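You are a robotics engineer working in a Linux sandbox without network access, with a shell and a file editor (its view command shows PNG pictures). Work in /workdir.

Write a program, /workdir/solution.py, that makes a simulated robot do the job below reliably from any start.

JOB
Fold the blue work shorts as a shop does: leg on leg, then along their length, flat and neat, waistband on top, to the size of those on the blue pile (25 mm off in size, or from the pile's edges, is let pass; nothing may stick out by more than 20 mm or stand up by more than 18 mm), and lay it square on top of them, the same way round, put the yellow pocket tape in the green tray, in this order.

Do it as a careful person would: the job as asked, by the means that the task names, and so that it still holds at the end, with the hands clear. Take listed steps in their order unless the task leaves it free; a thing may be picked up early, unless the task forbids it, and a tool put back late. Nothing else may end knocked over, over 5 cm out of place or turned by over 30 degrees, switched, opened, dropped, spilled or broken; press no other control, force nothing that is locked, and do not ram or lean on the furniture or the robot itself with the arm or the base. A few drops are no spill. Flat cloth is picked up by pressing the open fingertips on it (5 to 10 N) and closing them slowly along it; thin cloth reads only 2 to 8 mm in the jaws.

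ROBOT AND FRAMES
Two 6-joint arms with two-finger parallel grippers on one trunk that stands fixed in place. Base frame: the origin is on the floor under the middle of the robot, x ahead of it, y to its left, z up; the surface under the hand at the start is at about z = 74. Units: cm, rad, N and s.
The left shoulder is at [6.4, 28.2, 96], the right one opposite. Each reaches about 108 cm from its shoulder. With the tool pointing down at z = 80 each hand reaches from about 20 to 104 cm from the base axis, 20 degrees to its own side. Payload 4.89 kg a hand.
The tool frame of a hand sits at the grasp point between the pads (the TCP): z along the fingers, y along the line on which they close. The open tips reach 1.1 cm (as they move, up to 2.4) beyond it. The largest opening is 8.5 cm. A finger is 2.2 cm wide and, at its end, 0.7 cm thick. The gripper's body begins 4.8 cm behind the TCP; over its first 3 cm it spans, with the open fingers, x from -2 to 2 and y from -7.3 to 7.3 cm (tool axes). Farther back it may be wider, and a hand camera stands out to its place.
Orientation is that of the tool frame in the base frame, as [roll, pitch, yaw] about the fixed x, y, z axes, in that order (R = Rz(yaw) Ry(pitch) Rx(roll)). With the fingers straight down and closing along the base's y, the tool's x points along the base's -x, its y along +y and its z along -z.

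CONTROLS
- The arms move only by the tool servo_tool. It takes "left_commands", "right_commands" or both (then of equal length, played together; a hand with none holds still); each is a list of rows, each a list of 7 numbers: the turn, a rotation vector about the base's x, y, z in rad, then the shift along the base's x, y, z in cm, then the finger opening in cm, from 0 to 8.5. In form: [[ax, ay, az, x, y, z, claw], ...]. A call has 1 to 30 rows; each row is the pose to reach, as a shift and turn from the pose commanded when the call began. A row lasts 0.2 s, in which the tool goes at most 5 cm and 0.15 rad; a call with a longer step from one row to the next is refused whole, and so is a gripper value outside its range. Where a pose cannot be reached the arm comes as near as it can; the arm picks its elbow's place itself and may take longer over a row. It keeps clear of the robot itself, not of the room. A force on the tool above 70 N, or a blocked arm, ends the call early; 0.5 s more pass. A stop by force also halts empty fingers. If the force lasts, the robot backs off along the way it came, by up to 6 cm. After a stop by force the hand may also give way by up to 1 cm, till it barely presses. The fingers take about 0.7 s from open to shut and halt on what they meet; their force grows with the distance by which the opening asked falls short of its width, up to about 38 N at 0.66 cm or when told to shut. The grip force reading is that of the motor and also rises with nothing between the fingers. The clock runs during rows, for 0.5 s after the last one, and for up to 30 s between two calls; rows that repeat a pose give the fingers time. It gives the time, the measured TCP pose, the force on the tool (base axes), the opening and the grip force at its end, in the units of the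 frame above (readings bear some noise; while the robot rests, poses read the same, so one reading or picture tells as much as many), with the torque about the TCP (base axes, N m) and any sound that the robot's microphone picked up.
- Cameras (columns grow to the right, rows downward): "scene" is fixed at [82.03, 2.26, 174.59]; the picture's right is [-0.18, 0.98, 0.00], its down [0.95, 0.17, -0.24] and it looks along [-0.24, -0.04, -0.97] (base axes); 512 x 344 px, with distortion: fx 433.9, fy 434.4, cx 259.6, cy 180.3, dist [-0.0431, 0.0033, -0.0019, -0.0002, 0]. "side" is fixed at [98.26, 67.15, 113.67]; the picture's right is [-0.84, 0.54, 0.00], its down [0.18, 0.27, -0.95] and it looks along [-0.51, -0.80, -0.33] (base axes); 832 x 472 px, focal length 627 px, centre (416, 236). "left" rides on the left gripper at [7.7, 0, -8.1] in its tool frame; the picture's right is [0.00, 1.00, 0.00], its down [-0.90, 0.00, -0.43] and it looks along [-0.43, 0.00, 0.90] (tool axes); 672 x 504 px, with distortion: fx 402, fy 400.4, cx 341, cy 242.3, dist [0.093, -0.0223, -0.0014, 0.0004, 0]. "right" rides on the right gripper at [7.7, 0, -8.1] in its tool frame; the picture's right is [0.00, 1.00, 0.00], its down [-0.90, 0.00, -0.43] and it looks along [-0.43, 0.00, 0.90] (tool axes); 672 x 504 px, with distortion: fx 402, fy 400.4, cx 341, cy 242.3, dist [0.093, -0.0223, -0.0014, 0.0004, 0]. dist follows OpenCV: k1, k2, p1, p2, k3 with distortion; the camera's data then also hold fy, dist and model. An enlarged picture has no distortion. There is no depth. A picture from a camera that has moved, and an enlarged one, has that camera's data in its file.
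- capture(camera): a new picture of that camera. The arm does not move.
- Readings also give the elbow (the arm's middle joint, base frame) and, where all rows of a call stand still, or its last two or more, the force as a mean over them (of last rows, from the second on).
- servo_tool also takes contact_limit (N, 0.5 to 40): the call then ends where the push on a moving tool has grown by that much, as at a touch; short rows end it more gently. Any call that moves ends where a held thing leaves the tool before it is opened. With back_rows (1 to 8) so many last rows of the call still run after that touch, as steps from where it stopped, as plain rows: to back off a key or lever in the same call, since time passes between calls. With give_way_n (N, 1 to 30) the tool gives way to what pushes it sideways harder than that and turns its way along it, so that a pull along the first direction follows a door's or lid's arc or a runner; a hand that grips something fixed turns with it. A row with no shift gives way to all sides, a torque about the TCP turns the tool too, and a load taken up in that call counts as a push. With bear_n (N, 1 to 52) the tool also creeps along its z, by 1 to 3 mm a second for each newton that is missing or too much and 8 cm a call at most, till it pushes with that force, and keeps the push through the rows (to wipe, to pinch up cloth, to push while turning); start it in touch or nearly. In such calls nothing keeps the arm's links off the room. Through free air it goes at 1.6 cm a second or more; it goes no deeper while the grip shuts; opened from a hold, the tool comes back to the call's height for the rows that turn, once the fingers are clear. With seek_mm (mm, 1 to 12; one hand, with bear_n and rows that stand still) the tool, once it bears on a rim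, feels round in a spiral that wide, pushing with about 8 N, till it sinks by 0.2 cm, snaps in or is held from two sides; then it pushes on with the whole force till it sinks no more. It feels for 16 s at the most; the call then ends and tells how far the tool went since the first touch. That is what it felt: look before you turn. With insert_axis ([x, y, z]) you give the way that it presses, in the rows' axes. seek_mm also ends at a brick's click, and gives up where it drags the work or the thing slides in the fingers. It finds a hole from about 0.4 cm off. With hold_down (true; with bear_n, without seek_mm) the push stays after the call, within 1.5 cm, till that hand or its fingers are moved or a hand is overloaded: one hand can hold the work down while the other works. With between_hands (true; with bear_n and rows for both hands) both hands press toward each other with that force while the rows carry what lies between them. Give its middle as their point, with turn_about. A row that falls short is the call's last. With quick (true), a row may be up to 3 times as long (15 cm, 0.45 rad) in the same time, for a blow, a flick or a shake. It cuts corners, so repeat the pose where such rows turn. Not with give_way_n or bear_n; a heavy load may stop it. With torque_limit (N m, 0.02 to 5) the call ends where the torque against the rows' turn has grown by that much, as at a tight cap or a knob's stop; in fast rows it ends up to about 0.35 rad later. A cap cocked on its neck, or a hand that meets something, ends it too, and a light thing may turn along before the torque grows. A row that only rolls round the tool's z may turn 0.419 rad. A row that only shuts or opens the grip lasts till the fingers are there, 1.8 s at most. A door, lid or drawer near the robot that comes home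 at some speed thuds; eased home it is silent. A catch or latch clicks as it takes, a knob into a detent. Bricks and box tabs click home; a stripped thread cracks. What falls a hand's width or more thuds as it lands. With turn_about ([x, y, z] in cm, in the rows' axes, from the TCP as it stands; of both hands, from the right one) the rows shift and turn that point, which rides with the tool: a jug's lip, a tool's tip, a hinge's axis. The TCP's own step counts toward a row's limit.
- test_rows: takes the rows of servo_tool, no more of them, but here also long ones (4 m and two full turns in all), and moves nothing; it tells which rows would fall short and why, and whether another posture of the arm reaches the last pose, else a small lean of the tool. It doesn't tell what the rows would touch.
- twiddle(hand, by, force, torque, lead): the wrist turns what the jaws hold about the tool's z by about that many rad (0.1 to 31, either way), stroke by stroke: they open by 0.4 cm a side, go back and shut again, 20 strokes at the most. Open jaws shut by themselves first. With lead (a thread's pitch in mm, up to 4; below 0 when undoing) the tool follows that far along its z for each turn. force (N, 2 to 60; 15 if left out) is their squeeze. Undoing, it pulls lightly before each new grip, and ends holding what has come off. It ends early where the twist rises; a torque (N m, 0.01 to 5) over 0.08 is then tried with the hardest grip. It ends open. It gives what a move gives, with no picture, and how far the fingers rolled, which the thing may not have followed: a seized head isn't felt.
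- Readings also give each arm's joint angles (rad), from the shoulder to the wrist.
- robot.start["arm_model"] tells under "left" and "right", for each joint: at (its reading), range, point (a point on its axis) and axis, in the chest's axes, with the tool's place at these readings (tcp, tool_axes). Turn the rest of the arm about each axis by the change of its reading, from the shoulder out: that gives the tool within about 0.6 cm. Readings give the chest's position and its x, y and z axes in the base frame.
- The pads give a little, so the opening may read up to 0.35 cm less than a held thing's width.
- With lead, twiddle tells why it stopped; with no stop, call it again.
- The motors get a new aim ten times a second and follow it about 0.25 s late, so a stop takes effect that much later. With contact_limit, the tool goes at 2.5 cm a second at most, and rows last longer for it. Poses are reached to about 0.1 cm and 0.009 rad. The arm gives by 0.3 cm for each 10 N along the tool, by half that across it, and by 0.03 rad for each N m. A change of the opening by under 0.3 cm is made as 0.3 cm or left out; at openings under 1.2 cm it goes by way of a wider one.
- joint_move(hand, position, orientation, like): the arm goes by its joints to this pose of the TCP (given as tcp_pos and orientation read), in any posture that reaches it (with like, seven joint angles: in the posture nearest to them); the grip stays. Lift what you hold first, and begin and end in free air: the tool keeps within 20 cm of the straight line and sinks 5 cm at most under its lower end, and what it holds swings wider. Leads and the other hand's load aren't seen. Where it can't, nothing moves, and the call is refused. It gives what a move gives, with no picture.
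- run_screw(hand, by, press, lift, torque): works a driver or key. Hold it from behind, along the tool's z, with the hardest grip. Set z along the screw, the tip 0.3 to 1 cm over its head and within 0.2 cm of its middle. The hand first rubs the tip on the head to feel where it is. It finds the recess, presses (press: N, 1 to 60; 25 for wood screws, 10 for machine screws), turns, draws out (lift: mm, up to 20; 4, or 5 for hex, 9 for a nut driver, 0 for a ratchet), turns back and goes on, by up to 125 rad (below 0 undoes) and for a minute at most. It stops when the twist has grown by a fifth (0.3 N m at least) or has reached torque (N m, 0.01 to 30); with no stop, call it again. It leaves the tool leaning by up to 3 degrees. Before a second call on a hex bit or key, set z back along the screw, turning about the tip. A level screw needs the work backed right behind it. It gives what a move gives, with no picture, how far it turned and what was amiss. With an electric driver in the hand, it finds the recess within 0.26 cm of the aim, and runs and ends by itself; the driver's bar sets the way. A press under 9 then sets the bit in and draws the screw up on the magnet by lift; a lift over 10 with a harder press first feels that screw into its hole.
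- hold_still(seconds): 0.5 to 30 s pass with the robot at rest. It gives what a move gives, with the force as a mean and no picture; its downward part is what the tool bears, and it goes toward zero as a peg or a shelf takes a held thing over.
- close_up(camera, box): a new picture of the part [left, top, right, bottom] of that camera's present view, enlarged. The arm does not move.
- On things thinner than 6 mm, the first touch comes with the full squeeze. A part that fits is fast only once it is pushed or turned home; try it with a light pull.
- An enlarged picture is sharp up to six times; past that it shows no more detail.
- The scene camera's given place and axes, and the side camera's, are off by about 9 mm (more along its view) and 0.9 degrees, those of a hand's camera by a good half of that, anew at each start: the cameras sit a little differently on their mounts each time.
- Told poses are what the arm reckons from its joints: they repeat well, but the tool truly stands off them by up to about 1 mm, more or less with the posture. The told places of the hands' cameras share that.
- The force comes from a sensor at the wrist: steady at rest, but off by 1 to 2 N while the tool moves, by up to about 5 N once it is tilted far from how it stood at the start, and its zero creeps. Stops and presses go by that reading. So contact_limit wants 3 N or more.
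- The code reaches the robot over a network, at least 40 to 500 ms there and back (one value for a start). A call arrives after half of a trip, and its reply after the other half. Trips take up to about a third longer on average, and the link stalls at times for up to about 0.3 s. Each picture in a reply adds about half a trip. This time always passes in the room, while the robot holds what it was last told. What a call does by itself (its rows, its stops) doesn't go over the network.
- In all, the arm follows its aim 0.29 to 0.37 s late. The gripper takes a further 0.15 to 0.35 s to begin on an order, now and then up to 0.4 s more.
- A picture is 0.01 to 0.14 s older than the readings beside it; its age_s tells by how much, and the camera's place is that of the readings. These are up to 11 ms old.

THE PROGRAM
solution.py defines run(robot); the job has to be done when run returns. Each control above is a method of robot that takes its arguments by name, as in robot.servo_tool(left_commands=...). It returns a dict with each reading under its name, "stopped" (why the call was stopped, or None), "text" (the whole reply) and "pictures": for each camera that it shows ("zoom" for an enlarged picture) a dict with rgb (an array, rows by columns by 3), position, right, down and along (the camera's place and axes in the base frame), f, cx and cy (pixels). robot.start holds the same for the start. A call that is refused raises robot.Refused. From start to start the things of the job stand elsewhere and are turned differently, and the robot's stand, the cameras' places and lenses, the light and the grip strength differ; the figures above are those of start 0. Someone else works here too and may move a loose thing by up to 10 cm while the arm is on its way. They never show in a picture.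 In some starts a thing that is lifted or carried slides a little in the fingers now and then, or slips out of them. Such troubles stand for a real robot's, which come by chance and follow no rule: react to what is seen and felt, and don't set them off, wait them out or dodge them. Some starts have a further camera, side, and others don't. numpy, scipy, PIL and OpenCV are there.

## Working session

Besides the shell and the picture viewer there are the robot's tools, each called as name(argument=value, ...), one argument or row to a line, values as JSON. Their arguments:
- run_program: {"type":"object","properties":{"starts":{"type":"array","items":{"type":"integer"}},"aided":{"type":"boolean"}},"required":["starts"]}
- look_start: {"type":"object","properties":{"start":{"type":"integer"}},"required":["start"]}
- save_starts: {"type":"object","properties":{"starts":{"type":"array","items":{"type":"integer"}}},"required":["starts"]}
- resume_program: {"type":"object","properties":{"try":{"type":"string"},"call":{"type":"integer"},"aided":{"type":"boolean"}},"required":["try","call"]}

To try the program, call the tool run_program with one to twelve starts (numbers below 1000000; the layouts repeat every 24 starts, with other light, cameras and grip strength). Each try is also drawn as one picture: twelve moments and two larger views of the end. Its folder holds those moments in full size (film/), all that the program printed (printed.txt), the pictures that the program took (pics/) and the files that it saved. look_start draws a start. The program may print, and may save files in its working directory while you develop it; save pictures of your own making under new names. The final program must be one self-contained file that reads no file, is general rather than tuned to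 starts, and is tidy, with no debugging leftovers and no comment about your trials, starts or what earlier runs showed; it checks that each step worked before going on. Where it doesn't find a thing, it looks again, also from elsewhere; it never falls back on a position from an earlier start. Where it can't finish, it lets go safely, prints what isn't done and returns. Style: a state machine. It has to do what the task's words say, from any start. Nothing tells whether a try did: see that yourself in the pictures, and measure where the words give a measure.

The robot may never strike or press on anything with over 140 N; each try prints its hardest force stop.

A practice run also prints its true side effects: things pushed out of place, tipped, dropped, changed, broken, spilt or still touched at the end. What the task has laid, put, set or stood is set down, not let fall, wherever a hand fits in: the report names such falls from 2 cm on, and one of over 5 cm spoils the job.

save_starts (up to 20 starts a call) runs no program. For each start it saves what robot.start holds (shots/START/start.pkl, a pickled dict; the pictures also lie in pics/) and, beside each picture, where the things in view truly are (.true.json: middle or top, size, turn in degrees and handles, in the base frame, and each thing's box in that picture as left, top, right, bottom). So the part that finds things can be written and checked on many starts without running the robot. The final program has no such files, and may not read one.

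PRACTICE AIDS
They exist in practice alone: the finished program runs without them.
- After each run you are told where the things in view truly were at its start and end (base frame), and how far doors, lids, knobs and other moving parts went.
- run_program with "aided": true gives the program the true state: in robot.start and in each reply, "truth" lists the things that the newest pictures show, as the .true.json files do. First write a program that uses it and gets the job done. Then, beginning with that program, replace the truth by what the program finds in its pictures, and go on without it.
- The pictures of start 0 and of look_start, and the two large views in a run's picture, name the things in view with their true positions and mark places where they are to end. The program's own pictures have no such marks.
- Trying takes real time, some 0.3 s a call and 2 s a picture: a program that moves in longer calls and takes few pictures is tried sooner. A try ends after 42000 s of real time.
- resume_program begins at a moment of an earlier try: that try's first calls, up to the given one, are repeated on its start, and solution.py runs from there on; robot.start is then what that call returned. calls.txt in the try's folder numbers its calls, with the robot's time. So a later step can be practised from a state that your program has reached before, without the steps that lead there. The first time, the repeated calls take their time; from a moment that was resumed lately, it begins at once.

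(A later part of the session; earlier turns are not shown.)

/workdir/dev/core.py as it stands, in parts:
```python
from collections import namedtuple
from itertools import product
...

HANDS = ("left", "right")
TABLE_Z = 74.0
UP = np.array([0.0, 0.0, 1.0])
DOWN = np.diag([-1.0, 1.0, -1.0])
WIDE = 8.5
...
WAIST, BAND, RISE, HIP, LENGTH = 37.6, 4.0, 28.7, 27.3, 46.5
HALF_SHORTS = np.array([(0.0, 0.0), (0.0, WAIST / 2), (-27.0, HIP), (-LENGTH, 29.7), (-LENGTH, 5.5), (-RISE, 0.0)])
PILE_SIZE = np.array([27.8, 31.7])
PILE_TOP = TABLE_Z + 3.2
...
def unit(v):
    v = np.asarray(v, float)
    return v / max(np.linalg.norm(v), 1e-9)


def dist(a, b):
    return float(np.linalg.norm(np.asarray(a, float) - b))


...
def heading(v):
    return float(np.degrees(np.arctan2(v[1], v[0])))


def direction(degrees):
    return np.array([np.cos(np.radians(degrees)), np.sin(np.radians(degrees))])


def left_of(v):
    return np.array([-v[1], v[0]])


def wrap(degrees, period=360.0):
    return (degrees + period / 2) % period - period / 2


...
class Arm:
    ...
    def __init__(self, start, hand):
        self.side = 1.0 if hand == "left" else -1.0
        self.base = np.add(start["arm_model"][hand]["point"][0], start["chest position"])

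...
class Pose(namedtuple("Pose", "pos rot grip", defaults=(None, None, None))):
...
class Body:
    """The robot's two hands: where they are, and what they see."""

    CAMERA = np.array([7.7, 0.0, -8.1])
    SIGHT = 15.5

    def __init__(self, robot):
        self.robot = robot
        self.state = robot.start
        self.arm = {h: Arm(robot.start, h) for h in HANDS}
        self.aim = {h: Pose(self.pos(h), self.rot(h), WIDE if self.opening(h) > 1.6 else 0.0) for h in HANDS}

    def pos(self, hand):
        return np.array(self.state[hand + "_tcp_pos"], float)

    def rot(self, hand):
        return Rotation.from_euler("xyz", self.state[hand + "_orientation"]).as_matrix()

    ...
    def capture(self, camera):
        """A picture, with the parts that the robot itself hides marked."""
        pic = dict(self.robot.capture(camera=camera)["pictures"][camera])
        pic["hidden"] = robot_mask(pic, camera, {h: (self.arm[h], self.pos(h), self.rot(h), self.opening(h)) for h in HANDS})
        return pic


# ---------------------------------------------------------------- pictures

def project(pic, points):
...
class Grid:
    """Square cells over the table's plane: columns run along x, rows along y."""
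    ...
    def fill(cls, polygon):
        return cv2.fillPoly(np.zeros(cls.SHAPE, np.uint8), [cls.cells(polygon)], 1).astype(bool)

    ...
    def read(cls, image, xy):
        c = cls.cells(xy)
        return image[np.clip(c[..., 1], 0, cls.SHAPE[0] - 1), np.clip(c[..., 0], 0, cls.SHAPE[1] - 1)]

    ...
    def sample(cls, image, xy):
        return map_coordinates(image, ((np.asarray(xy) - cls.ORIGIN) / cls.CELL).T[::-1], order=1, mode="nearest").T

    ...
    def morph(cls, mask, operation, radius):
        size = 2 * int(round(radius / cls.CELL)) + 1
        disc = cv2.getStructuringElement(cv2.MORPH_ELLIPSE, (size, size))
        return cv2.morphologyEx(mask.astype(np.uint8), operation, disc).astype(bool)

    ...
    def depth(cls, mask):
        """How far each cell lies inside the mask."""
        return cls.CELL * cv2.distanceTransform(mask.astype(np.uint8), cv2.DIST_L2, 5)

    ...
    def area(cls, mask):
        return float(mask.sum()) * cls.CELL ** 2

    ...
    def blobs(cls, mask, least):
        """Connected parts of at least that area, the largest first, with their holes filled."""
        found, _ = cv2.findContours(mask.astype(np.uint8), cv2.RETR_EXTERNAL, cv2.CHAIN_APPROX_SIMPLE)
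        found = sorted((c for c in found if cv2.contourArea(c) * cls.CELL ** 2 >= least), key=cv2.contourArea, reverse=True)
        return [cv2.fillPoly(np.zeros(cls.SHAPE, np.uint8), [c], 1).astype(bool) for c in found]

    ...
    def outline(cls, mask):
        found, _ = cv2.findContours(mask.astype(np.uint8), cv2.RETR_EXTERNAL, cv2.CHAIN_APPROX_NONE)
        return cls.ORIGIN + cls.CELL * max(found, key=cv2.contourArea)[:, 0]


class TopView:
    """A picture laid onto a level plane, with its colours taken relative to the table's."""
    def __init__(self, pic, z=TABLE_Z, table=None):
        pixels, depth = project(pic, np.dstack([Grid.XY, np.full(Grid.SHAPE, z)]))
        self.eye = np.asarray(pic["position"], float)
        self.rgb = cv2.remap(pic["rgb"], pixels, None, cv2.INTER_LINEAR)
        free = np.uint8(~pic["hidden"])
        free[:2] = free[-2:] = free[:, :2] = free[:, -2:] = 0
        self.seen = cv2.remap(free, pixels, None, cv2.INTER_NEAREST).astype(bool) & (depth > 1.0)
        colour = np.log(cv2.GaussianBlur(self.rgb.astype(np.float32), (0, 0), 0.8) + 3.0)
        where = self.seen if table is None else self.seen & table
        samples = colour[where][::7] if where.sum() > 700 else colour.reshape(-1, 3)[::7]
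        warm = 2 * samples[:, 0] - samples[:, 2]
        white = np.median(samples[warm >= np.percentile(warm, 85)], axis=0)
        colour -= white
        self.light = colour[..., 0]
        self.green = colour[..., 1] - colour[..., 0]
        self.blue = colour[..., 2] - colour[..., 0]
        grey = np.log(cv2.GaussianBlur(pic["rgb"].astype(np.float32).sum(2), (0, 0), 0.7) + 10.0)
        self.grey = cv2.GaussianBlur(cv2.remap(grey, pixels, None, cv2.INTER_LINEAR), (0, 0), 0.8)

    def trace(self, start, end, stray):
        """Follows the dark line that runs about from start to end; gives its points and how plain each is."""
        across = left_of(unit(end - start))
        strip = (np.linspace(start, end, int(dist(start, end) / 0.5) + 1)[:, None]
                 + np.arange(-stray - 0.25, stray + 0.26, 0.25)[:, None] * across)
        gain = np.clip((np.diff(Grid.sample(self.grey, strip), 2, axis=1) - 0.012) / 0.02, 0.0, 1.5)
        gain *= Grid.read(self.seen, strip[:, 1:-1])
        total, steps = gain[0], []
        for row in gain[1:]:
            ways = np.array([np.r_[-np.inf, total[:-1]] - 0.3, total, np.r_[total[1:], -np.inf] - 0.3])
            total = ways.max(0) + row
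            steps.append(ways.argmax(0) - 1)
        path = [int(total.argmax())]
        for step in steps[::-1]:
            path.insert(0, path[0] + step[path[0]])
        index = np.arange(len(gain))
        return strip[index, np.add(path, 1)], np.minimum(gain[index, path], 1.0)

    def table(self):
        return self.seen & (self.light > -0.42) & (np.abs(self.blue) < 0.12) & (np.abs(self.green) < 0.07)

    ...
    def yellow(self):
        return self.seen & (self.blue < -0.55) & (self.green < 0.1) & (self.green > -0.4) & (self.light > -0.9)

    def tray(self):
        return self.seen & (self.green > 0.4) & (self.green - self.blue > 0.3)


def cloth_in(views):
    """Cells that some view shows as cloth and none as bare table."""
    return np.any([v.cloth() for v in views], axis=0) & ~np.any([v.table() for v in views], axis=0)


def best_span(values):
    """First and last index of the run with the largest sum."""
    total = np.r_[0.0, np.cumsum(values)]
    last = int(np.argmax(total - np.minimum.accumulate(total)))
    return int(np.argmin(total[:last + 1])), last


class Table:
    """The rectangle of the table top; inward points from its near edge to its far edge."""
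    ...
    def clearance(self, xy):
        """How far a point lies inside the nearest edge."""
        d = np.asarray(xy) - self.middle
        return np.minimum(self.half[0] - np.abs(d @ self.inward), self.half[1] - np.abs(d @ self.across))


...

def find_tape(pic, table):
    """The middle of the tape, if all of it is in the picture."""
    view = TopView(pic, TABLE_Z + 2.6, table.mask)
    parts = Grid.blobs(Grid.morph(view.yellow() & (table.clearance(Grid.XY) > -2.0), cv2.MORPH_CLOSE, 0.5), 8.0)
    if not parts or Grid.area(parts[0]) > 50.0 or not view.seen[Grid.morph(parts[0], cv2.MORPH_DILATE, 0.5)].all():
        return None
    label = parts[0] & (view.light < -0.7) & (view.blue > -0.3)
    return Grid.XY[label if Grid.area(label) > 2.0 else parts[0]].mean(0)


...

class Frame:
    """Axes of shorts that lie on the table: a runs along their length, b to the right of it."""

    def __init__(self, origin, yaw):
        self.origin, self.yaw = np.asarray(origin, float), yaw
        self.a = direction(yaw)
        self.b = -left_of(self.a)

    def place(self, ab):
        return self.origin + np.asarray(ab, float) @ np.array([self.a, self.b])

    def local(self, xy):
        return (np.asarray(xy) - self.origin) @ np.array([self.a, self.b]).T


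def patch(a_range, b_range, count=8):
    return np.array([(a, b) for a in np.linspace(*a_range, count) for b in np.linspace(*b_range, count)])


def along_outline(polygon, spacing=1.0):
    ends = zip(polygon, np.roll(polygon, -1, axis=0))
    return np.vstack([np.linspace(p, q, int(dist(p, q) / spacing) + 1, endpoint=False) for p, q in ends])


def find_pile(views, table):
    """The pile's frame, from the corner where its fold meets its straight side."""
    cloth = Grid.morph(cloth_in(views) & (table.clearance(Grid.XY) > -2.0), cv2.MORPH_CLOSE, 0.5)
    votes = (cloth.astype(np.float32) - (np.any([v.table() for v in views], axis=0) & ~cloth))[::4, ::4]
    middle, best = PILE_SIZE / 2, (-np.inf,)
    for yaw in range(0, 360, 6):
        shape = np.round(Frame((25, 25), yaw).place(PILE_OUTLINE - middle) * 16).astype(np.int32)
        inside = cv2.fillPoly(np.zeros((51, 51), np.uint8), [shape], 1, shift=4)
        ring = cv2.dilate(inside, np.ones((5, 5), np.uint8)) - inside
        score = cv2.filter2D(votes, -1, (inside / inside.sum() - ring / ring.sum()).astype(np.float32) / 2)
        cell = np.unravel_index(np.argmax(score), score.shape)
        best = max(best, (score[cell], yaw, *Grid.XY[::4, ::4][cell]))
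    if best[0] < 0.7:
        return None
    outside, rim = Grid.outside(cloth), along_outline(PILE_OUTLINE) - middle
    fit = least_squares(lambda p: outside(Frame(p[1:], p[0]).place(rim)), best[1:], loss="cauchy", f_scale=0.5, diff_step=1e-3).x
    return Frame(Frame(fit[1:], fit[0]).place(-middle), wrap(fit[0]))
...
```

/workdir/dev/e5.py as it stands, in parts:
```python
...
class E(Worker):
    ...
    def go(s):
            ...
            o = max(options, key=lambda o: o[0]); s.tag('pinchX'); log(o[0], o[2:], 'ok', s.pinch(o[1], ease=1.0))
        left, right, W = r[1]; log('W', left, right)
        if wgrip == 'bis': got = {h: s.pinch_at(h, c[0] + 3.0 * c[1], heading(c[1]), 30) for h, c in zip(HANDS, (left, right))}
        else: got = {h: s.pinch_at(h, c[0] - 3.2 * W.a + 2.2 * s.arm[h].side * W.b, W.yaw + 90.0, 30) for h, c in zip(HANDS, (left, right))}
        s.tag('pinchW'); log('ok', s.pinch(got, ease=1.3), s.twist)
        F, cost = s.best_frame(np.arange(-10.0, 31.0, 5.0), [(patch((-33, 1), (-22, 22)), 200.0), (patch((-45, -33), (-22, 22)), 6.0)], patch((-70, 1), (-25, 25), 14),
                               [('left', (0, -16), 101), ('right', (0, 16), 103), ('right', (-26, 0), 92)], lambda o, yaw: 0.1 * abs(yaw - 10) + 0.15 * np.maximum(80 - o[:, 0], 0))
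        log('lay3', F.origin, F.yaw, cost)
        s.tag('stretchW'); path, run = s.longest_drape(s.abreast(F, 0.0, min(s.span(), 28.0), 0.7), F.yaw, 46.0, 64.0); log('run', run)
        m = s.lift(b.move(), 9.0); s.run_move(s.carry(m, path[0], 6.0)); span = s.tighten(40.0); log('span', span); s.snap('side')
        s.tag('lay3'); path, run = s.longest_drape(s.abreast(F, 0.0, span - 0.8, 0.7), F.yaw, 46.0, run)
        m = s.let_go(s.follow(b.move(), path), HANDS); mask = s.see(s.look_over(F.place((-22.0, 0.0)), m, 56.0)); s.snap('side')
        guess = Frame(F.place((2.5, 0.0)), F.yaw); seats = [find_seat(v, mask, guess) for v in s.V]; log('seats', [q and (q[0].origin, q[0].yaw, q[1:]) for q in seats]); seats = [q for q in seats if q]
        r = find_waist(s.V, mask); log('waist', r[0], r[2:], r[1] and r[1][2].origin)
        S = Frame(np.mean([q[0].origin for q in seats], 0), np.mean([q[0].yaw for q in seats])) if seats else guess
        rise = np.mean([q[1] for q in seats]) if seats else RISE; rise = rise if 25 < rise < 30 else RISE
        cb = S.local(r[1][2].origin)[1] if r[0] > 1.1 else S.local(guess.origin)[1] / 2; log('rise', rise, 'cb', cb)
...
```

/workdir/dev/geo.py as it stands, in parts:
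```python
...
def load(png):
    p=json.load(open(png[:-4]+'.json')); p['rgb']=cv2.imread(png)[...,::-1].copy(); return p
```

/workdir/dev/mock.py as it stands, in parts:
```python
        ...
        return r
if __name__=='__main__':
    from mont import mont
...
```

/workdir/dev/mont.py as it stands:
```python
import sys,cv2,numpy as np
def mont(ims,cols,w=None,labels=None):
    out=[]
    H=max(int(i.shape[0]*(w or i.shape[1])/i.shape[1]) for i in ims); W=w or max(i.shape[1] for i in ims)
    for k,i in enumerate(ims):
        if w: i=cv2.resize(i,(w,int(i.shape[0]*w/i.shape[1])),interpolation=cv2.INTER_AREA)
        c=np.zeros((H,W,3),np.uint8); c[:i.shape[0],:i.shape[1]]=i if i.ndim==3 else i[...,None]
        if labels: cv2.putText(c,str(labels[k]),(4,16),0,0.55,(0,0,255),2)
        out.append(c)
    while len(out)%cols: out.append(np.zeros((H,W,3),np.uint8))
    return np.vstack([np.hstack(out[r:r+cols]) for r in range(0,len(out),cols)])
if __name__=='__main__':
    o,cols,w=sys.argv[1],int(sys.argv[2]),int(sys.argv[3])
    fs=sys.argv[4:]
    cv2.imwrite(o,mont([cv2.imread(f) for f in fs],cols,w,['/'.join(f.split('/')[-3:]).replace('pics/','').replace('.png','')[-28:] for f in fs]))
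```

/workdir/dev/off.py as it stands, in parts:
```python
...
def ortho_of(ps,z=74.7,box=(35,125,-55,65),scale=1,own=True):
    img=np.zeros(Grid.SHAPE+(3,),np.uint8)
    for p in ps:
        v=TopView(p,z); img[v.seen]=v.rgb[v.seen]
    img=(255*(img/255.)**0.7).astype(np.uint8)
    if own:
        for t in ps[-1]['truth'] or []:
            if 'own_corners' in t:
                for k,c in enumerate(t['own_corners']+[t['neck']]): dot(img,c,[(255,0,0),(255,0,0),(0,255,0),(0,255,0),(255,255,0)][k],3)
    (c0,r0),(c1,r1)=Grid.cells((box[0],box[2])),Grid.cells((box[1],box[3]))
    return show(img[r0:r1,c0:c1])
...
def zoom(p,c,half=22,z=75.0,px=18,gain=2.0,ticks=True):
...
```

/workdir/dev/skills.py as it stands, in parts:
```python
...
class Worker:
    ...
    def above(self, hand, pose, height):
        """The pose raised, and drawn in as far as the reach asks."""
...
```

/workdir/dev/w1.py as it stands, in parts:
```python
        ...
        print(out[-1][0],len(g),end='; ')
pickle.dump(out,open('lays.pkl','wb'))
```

View /workdir/dev/m1.png

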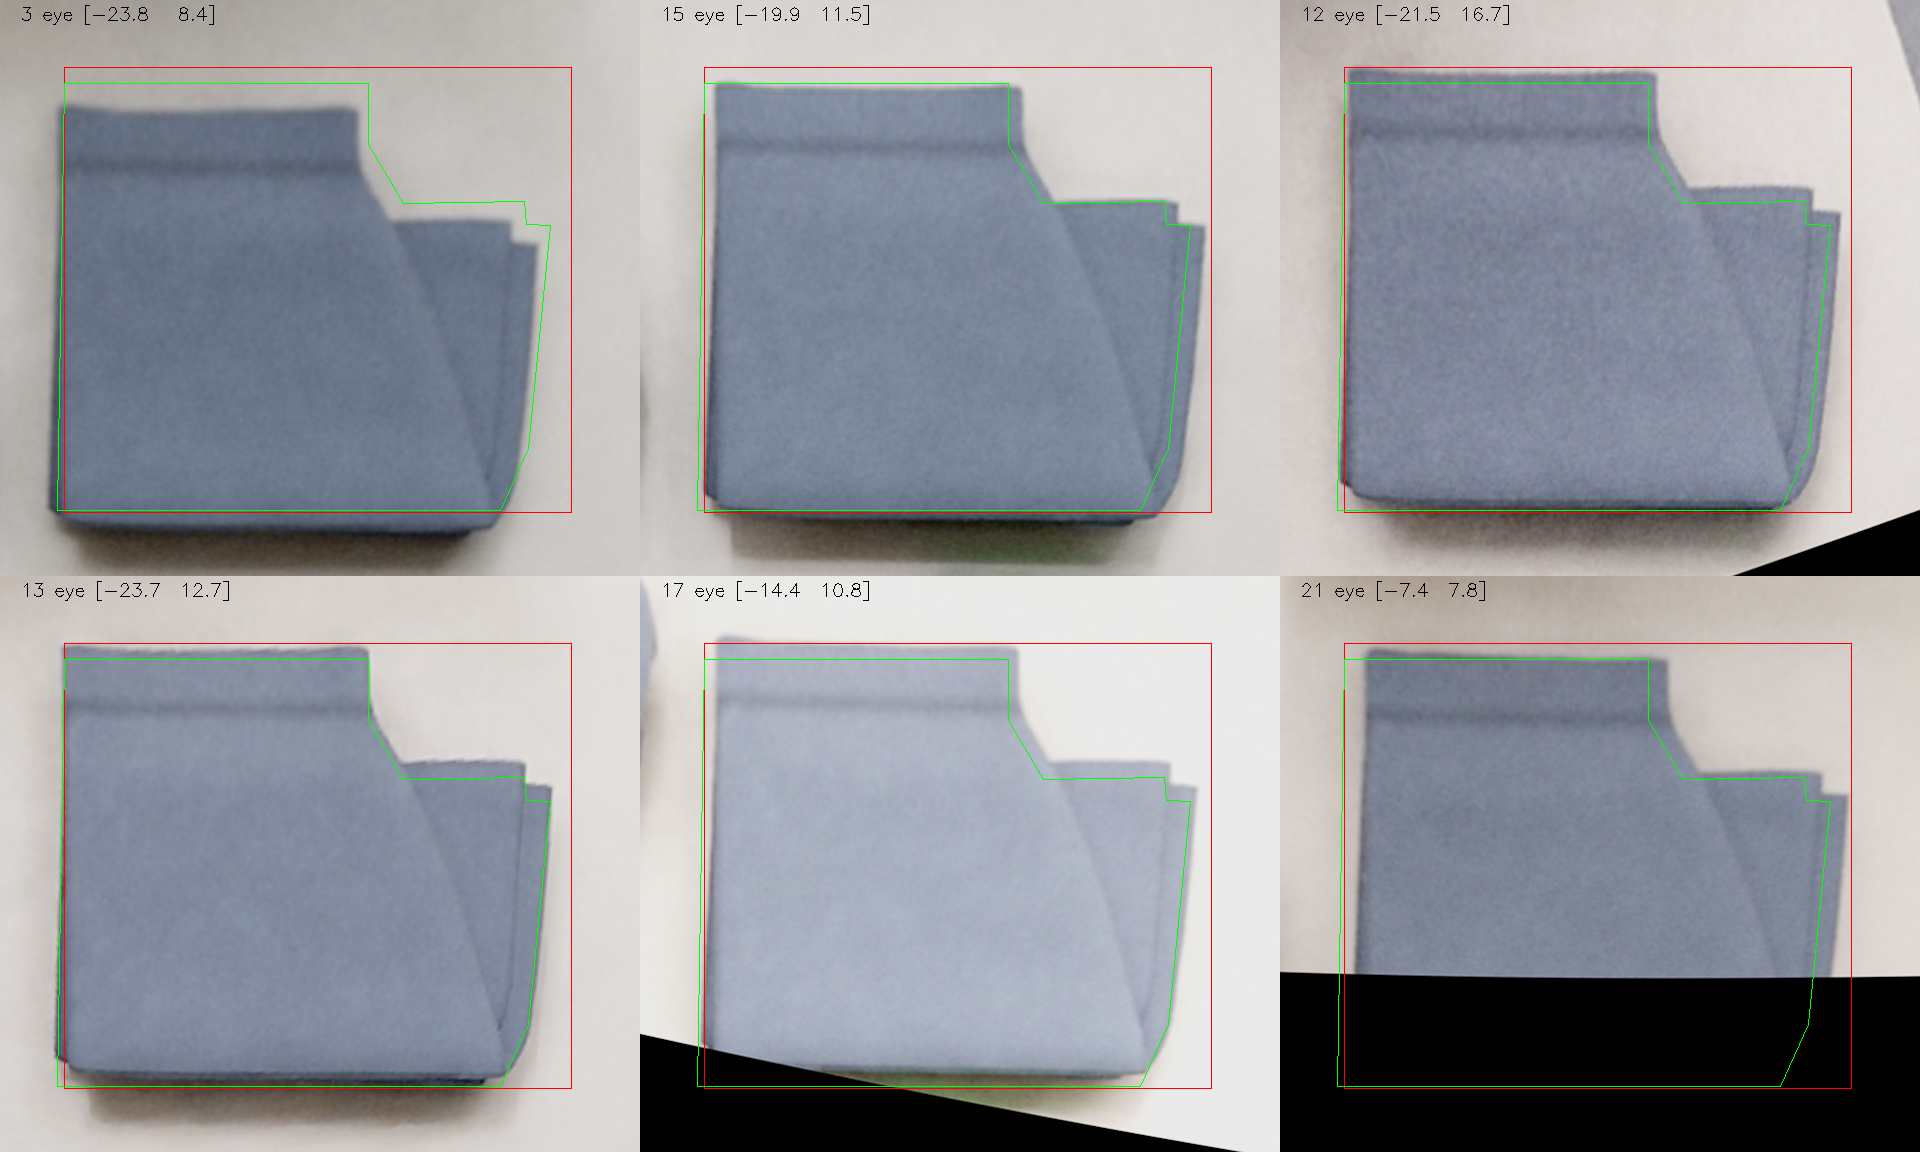

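```bash
cd /workdir/dev; cp core.py core_e5.py; cp skills.py skills_e5.py; python3 - <<'E'
s=open('core.py').read()
def rep(a,b,cnt=1):
    global s
    assert s.count(a)>=1,a
    s=s.replace(a,b,cnt)
def cut(a,b,new=''):
    global s
    i=s.index(a); j=s.index(b,i) if b else len(s); s=s[:i]+new+s[j:]
cut('from collections','HANDS =','''"""Folds the work shorts onto their pile, then puts the pocket tape in the tray.

Lengths are in cm and angles in degrees, in the robot's base frame.
"""
from collections import Counter, namedtuple
from enum import Enum, auto
from itertools import combinations, product

import cv2
import numpy as np
from scipy.ndimage import gaussian_filter1d, map_coordinates
from scipy.optimize import least_squares
from scipy.spatial.transform import Rotation

''')
rep('HANDS = ("left", "right")\n','HANDS = ("left", "right")\nSIDE = {"left": 1.0, "right": -1.0}\nOTHER = {"left": "right", "right": "left"}\n')
rep('self.side = 1.0 if hand == "left" else -1.0','self.side = SIDE[hand]')
cut('PILE_SIZE =','\n\n\n# ---','''PILE_SIZE = np.array([26.9, 30.6])
PILE_TOP = TABLE_Z + 3.2
PILE_OUTLINE = np.array([(0.0, -0.2), (26.9, 0.0), (26.9, 19.0), (23.0, 19.0), (19.4, 21.2), (19.4, 28.8),
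                         (18.0, 28.9), (17.9, 30.4), (4.0, 29.0), (0.0, 27.3)])''')
rep('SIGHT = 15.5','SIGHT = 21.0')
rep('''        self.aim = {h: Pose(self.pos(h), self.rot(h), WIDE if''','''        self.mounting = {h: np.zeros(6) for h in HANDS}
        self.aim = {h: Pose(self.pos(h), self.rot(h), WIDE if''')
rep('''        return pic


# ---------------------------------------------------------------- pictures
''','''        return remounted(pic, self.mounting.get(camera, np.zeros(6)))


# ---------------------------------------------------------------- pictures

def camera_axes(pic):
    return np.array([pic["right"], pic["down"], pic["along"]], float).T


def remounted(pic, error):
    """The picture with its camera shifted and turned by the error, in the camera's own axes."""
    axes = camera_axes(pic)
    right, down, along = (axes @ Rotation.from_rotvec(error[3:], degrees=True).as_matrix()).T
    return {**pic, "position": pic["position"] + axes @ error[:3], "right": right, "down": down, "along": along}


def mounting_error(sightings):
    """The camera's error that makes its sightings of one mark agree, and the worst miss that is left."""
    def misses(x):
        found = []
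        for pic, point in sightings:
            moved = remounted(pic, x[:6])
            ray = camera_axes(moved) @ camera_axes(pic).T @ (point - pic["position"])
            found.append((moved["position"] + ray * (point[2] - moved["position"][2]) / ray[2])[:2] - x[6:])
        return np.ravel(found)

    fit = least_squares(lambda x: np.r_[misses(x) / 0.15, x[:6] / 0.5], np.r_[np.zeros(6), sightings[-1][1][:2]]).x
    return fit[:6], np.abs(misses(fit)).max()

''')
cut('    def trace(self, start, end, stray):','    def table(self):')
rep('        self.eye = np.asarray(pic["position"], float)\n        self.rgb = cv2.remap(pic["rgb"], pixels, None, cv2.INTER_LINEAR)\n','        rgb = cv2.remap(pic["rgb"], pixels, None, cv2.INTER_LINEAR)\n')
rep('self.rgb.astype','rgb.astype')
cut('def find_tape(pic, table):',None,'''class Frame:
    """Axes of a thing on the table: a runs along its length, b to the right of that."""

    def __init__(self, origin, yaw):
        self.origin, self.yaw = np.asarray(origin, float), yaw
        self.a = direction(yaw)
        self.b = -left_of(self.a)

    def place(self, ab):
        return self.origin + np.asarray(ab, float) @ np.array([self.a, self.b])

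    def local(self, xy):
        return (np.asarray(xy) - self.origin) @ np.array([self.a, self.b]).T

    def moved(self, ab):
        return Frame(self.place(ab), self.yaw)

    def along(self, points, weights=None):
        """The frame shifted sideways and turned so that its a axis runs through the points."""
        slope, offset = np.polyfit(*self.local(points).T, 1, w=weights)
        return Frame(self.place((0.0, offset)), self.yaw - np.degrees(np.arctan(slope)))


def patch(a_range, b_range, count=8):
    return np.array([(a, b) for a in np.linspace(*a_range, count) for b in np.linspace(*b_range, count)])


def line_between(start, end, spacing=0.5):
    return np.linspace(start, end, int(dist(start, end) / spacing) + 2)


def along_outline(polygon, spacing=1.0):
    return np.vstack([line_between(p, q, spacing)[:-1] for p, q in zip(polygon, np.roll(polygon, -1, axis=0))])


def whole_part(view, mask, table, least, most):
    """The largest part of the mask on the table, if its area is right and all of it is in the picture."""
    parts = Grid.blobs(Grid.morph(mask & (table.clearance(Grid.XY) > -1.0), cv2.MORPH_CLOSE, 0.5), least)
    return next((part for part in parts if Grid.area(part) < most and view.seen[Grid.morph(part, cv2.MORPH_DILATE, 0.5)].all()), None)


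def find_tape(pic, table):
    view = TopView(pic, TAPE_LABEL_Z, table.mask)
    part = whole_part(view, view.yellow(), table, 8.0, 50.0)
    if part is None:
        return None
    label = part & (view.light < -0.7) & (view.blue > -0.3)
    return Frame(Grid.XY[label if Grid.area(label) > 2.0 else part].mean(0), table.yaw)


def find_tray(pic, table):
    view = TopView(pic, TRAY_MIDDLE_Z, table.mask)
    part = whole_part(view, view.tray(), table, 70.0, 250.0)
    if part is None:
        return None
    middle, (w, h), angle = cv2.minAreaRect(Grid.outline(part).astype(np.float32))
    return Frame(middle, angle + (90.0 if h > w else 0.0))


def find_pile(pics, table):
    """The pile's frame, from the corner where its fold meets its straight side."""
    views = [TopView(pic, PILE_TOP - 0.6, table.mask) for pic in pics]
    cloth = Grid.morph(cloth_in(views) & (table.clearance(Grid.XY) > -2.0), cv2.MORPH_CLOSE, 0.5)
    votes = (cloth.astype(np.float32) - (np.any([v.table() for v in views], axis=0) & ~cloth))[::4, ::4]
    middle, best = PILE_SIZE / 2, (-np.inf,)
    for yaw in range(0, 360, 6):
        shape = np.round(Frame((25, 25), yaw).place(PILE_OUTLINE - middle) * 16).astype(np.int32)
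        inside = cv2.fillPoly(np.zeros((51, 51), np.uint8), [shape], 1, shift=4)
        ring = cv2.dilate(inside, np.ones((5, 5), np.uint8)) - inside
        score = cv2.filter2D(votes, -1, (inside / inside.sum() - ring / ring.sum()).astype(np.float32) / 2)
        cell = np.unravel_index(np.argmax(score), score.shape)
        best = max(best, (score[cell], yaw, *Grid.XY[::4, ::4][cell]))
    if best[0] < 0.7:
        return None
    outside, rim = Grid.outside(cloth), along_outline(PILE_OUTLINE) - middle
    start = np.array(best[1:])
    fit = least_squares(lambda p: outside(Frame(p[1:] + start[1:] - 10.0, p[0] + start[0] - 10.0).place(rim)), [10.0] * 3,
                        loss="cauchy", f_scale=0.5, diff_step=0.01).x + start - 10.0
    return Frame(fit[1:], wrap(fit[0])).moved(-middle)


Waist = namedtuple("Waist", "grips whole")


class Shorts:
    """The shorts as they lie on the table, seen from above."""

    def __init__(self, views, mask):
        self.views, self.mask = views, mask
        self.outside = Grid.outside(mask)
        self.middle = Grid.XY[mask].mean(0)
        self.area = Grid.area(mask)

    def edge(self, start, way, most):
        """How far one goes from start before leaving the cloth."""
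        steps = np.arange(0.0, most, 0.1)
        inside = self.outside(start + steps[:, None] * way) < 0.0
        return most if inside.all() else float(steps[np.argmin(inside)])

    def trace(self, course, stray):
        """Follows a stitched line that keeps within stray of the course; gives its points and how plain each is."""
        along = np.gradient(course, axis=0)
        across = along[:, ::-1] * (-1.0, 1.0) / np.maximum(np.linalg.norm(along, axis=1, keepdims=True), 1e-9)
        strip = course[:, None] + np.arange(-stray - 0.5, stray + 0.51, 0.25)[:, None] * across[:, None]
        gain = 0.0
        for view in self.views:
            grey = Grid.sample(view.grey, strip)
            valley = np.minimum(grey[:, :-4], grey[:, 4:]) - grey[:, 2:-2]
            faint = np.maximum(grey[:, :-4], grey[:, 4:]) - grey[:, 2:-2] < 0.2
            gain = np.maximum(gain, np.clip((valley - 0.008) / 0.018, 0.0, 1.4) * faint * Grid.read(view.seen, strip[:, 2:-2]))
        gain *= self.outside(strip[:, 2:-2]) < -0.9
        total, steps = gain[0], []
        for row in gain[1:]:
            ways = np.array([np.r_[-np.inf, total[:-1]] - 0.3, total, np.r_[total[1:], -np.inf] - 0.3])
            total = ways.max(0) + row
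            steps.append(ways.argmax(0) - 1)
        path = [int(total.argmax())]
        for step in steps[::-1]:
            path.insert(0, path[0] + step[path[0]])
        index = np.arange(len(gain))
        return strip[index, np.add(path, 2)], np.minimum(gain[index, path], 1.0)

    def waist(self):
        """Where to take the waistband, if its line and the centre seam that meets it are in view."""
        core = Grid.depth(self.mask) > BAND - 0.4
        if Grid.area(core) < 100.0:
            return None
        course = gaussian_filter1d(Grid.outline(core), 6.0, axis=0, mode="wrap")[::2]
        points, plain = self.trace(np.vstack([course, course[:70]]), 1.25)
        for _ in range(4):
            first, last = best_span(plain - 0.6)
            if last - first < 20:
                return None
            band = points[first:last]
            plain[np.isin(np.arange(len(plain)) % len(course), np.arange(first, last) % len(course))] = 0.0
            frame = Frame(band[len(band) // 2], heading(band[-4] - band[3]) + 90.0)
            if self.outside(frame.place((3.0, 0.0))) < self.outside(frame.place((-3.0, 0.0))):
                frame = Frame(frame.origin, frame.yaw + 180.0)
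            seam, sure = self.trace(line_between(*frame.place([(-3.0, 0.0), (-17.0, 0.0)])), dist(band[0], band[-1]) / 2 + 4.0)
            if sure.mean() > 0.8:
                frame = frame.along(seam[:14])
                frame = frame.moved((frame.local(band[np.argmin(np.abs(frame.local(band)[:, 1]))])[0], 0.0))
                halves = [self.band_half(frame, side) for side in (-1.0, 1.0)]
                if all(halves) and dist(halves[0][0], halves[1][0]) > 19.0:
                    return Waist([half[:2] for half in halves], all(half[2] for half in halves))
        return None

    def band_half(self, frame, side):
        """A place on the band's line to one side of the seam, the way to the band's edge there, and if that is its corner."""
        points, plain = self.trace(line_between(frame.origin, frame.place((0.0, side * WAIST / 2))), 6.0)
        last = int(np.argmax(np.cumsum(plain - 0.45)))
        if last < 14 or abs(frame.local(points[2])[0]) > 1.5:
            return None
        way = unit(points[last - 2] - points[max(last - 18, 0)])
        outward = side * left_of(way)
        start = points[last - 6]
        run = self.edge(start + 1.2 * outward, way, 10.0)
        length = dist(start, frame.origin) + run
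        length = length if length < WAIST / 2 + 2.0 else min(dist(points[last], frame.origin) + 0.7, WAIST / 2)
        if length > 15.5:
            return start + (length - dist(start, frame.origin) - 2.2) * way, outward, True
        return points[int(np.clip(4.0 * length - 42.0, 6, last - 4))], outward, False

    def seat(self, guess):
        """The frame at the middle of the waist's edge, along the centre seam, and the distance to the crotch."""
        points, plain = self.trace(line_between(*guess.place([(-7.0, 0.0), (-RISE + 3.0, 0.0)])), 5.0)
        if plain.mean() < 0.6:
            return None
        frame = guess.along(points, plain).moved((-14.0, 0.0))
        ahead, behind = self.edge(frame.origin, frame.a, 20.0), self.edge(frame.origin, -frame.a, 22.0)
        return frame.moved((ahead, 0.0)), ahead + behind

    def doubled(self, guess):
        """The frame at the waist's end of the fold of shorts that lie leg on leg."""
        frame = guess
        for _ in range(2):
            starts = frame.place([(a, 10.0) for a in np.arange(-26.0, -3.9, 1.0)])
            frame = frame.along([start - self.edge(start, -frame.b, 16.0) * frame.b for start in starts])
        ahead = np.median([self.edge(frame.place((-10.0, b)), frame.a, 18.0) for b in np.arange(2.0, 14.0)])
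        return frame.moved((ahead - 10.0, 0.0))

    def covers(self, polygon, table, margin):
        """The share of a shape, but for a margin and what lies off the table, that is cloth."""
        core = (Grid.depth(Grid.fill(polygon)) > margin) & (table.clearance(Grid.XY) > 2.0)
        core &= np.any([view.seen for view in self.views], axis=0)
        return float(self.mask[core].mean()) if core.any() else 0.0

    def beyond(self, polygon):
        """How far the cloth sticks out of a shape."""
        return float(Grid.depth(~Grid.fill(polygon))[self.mask].max())
''')
rep('PILE_SIZE = np.array([26.9','TAPE_LABEL_Z = TABLE_Z + 2.6\nTRAY_MIDDLE_Z = TABLE_Z + 1.2\nPILE_SIZE = np.array([26.9')
open('core.py','w').write(s)
E
cat > w4.py <<'E'
from off import *
import time
L=pickle.load(open('lays.pkl','rb'))
def table(T):
    t=Table.__new__(Table); t.yaw,t.middle,t.half=T; t.inward=direction(t.yaw); t.across=left_of(t.inward); t.mask=t.clearance(Grid.XY)>0; return t
def shorts(g,t,pile):
    V=[TopView(p,74.7,t.mask) for p in g]
    pm=Grid.morph(Grid.fill(Frame(*pile).place(PILE_OUTLINE)),cv2.MORPH_DILATE,2.0) if pile else np.zeros(Grid.SHAPE,bool)
    c=cloth_in(V)&(t.clearance(Grid.XY)>-0.5)&~pm
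    parts=Grid.blobs(Grid.morph(Grid.morph(c,cv2.MORPH_CLOSE,0.5),cv2.MORPH_OPEN,0.5),100.0)
    return parts and Shorts(V,parts[0])
if __name__=='__main__':
  ims=[]
  for name,g,T,pile in L:
    if name.split()[2] not in ('lay2','lay3','lay3x','lay4','double','heap','stretchW'): continue
    t=table(T); S=shorts(g,t,pile)
    if not S: print(name,'none'); continue
    t0=time.time(); w=S.waist(); dt=time.time()-t0
    tr=[q for q in g[-1]['truth'] if 'own_corners' in q][0]; W=np.array(tr['own_corners'])[2:,:2]
    print(name,'area %.0f'%S.area,'%.2fs'%dt,w and (w.whole,[round(min(dist(p+3.9*o,c) for c in W),1) for p,o in w.grips]))
    if name.split()[2] in('heap','double','lay4') and not w: continue
    c=S.middle; px=6; im=zoom(g,c,(30,36),z=74.7,px=px,gain=2.5,ticks=False); f=lambda q:(int((c[1]+36-q[1])*px),int((c[0]+30-q[0])*px))
    for p,o in (w.grips if w else []): cv2.arrowedLine(im,f(p),f(p+4*o),(255,0,255) if w.whole else (0,0,255),2)
    cv2.putText(im,name,(10,350),0,.7,(0,0,255),2); ims.append(im)
  cv2.imwrite('m1.png',mont(ims,6,330))
E
python3 w4.py
```

```text
Traceback (most recent call last):
  File "/workdir/dev/w4.py", line 18, in <module>
    t0=time.time(); w=S.waist(); dt=time.time()-t0
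                      ~~~~~~~^^
  File "/workdir/dev/core.py", line 614, in waist
    if self.outside(frame.place((3.0, 0.0))) < self.outside(frame.place((-3.0, 0.0))):
       ~~~~~~~~~~~~^^^^^^^^^^^^^^^^^^^^^^^^^
  File "/workdir/dev/core.py", line 352, in <lambda>
    return lambda xy: cls.sample(field, xy)
                      ~~~~~~~~~~^^^^^^^^^^^
  File "/workdir/dev/core.py", line 335, in sample
    return map_coordinates(image, ((np.asarray(xy) - cls.ORIGIN) / cls.CELL).T[::-1], order=1, mode="nearest").T
           ~~~~~~~~~~~~~~~^^^^^^^^^^^^^^^^^^^^^^^^^^^^^^^^^^^^^^^^^^^^^^^^^^^^^^^^^^^^^^^^^^^^^^^^^^^^^^^^^^^^
RuntimeError: input and output rank must be > 0
```

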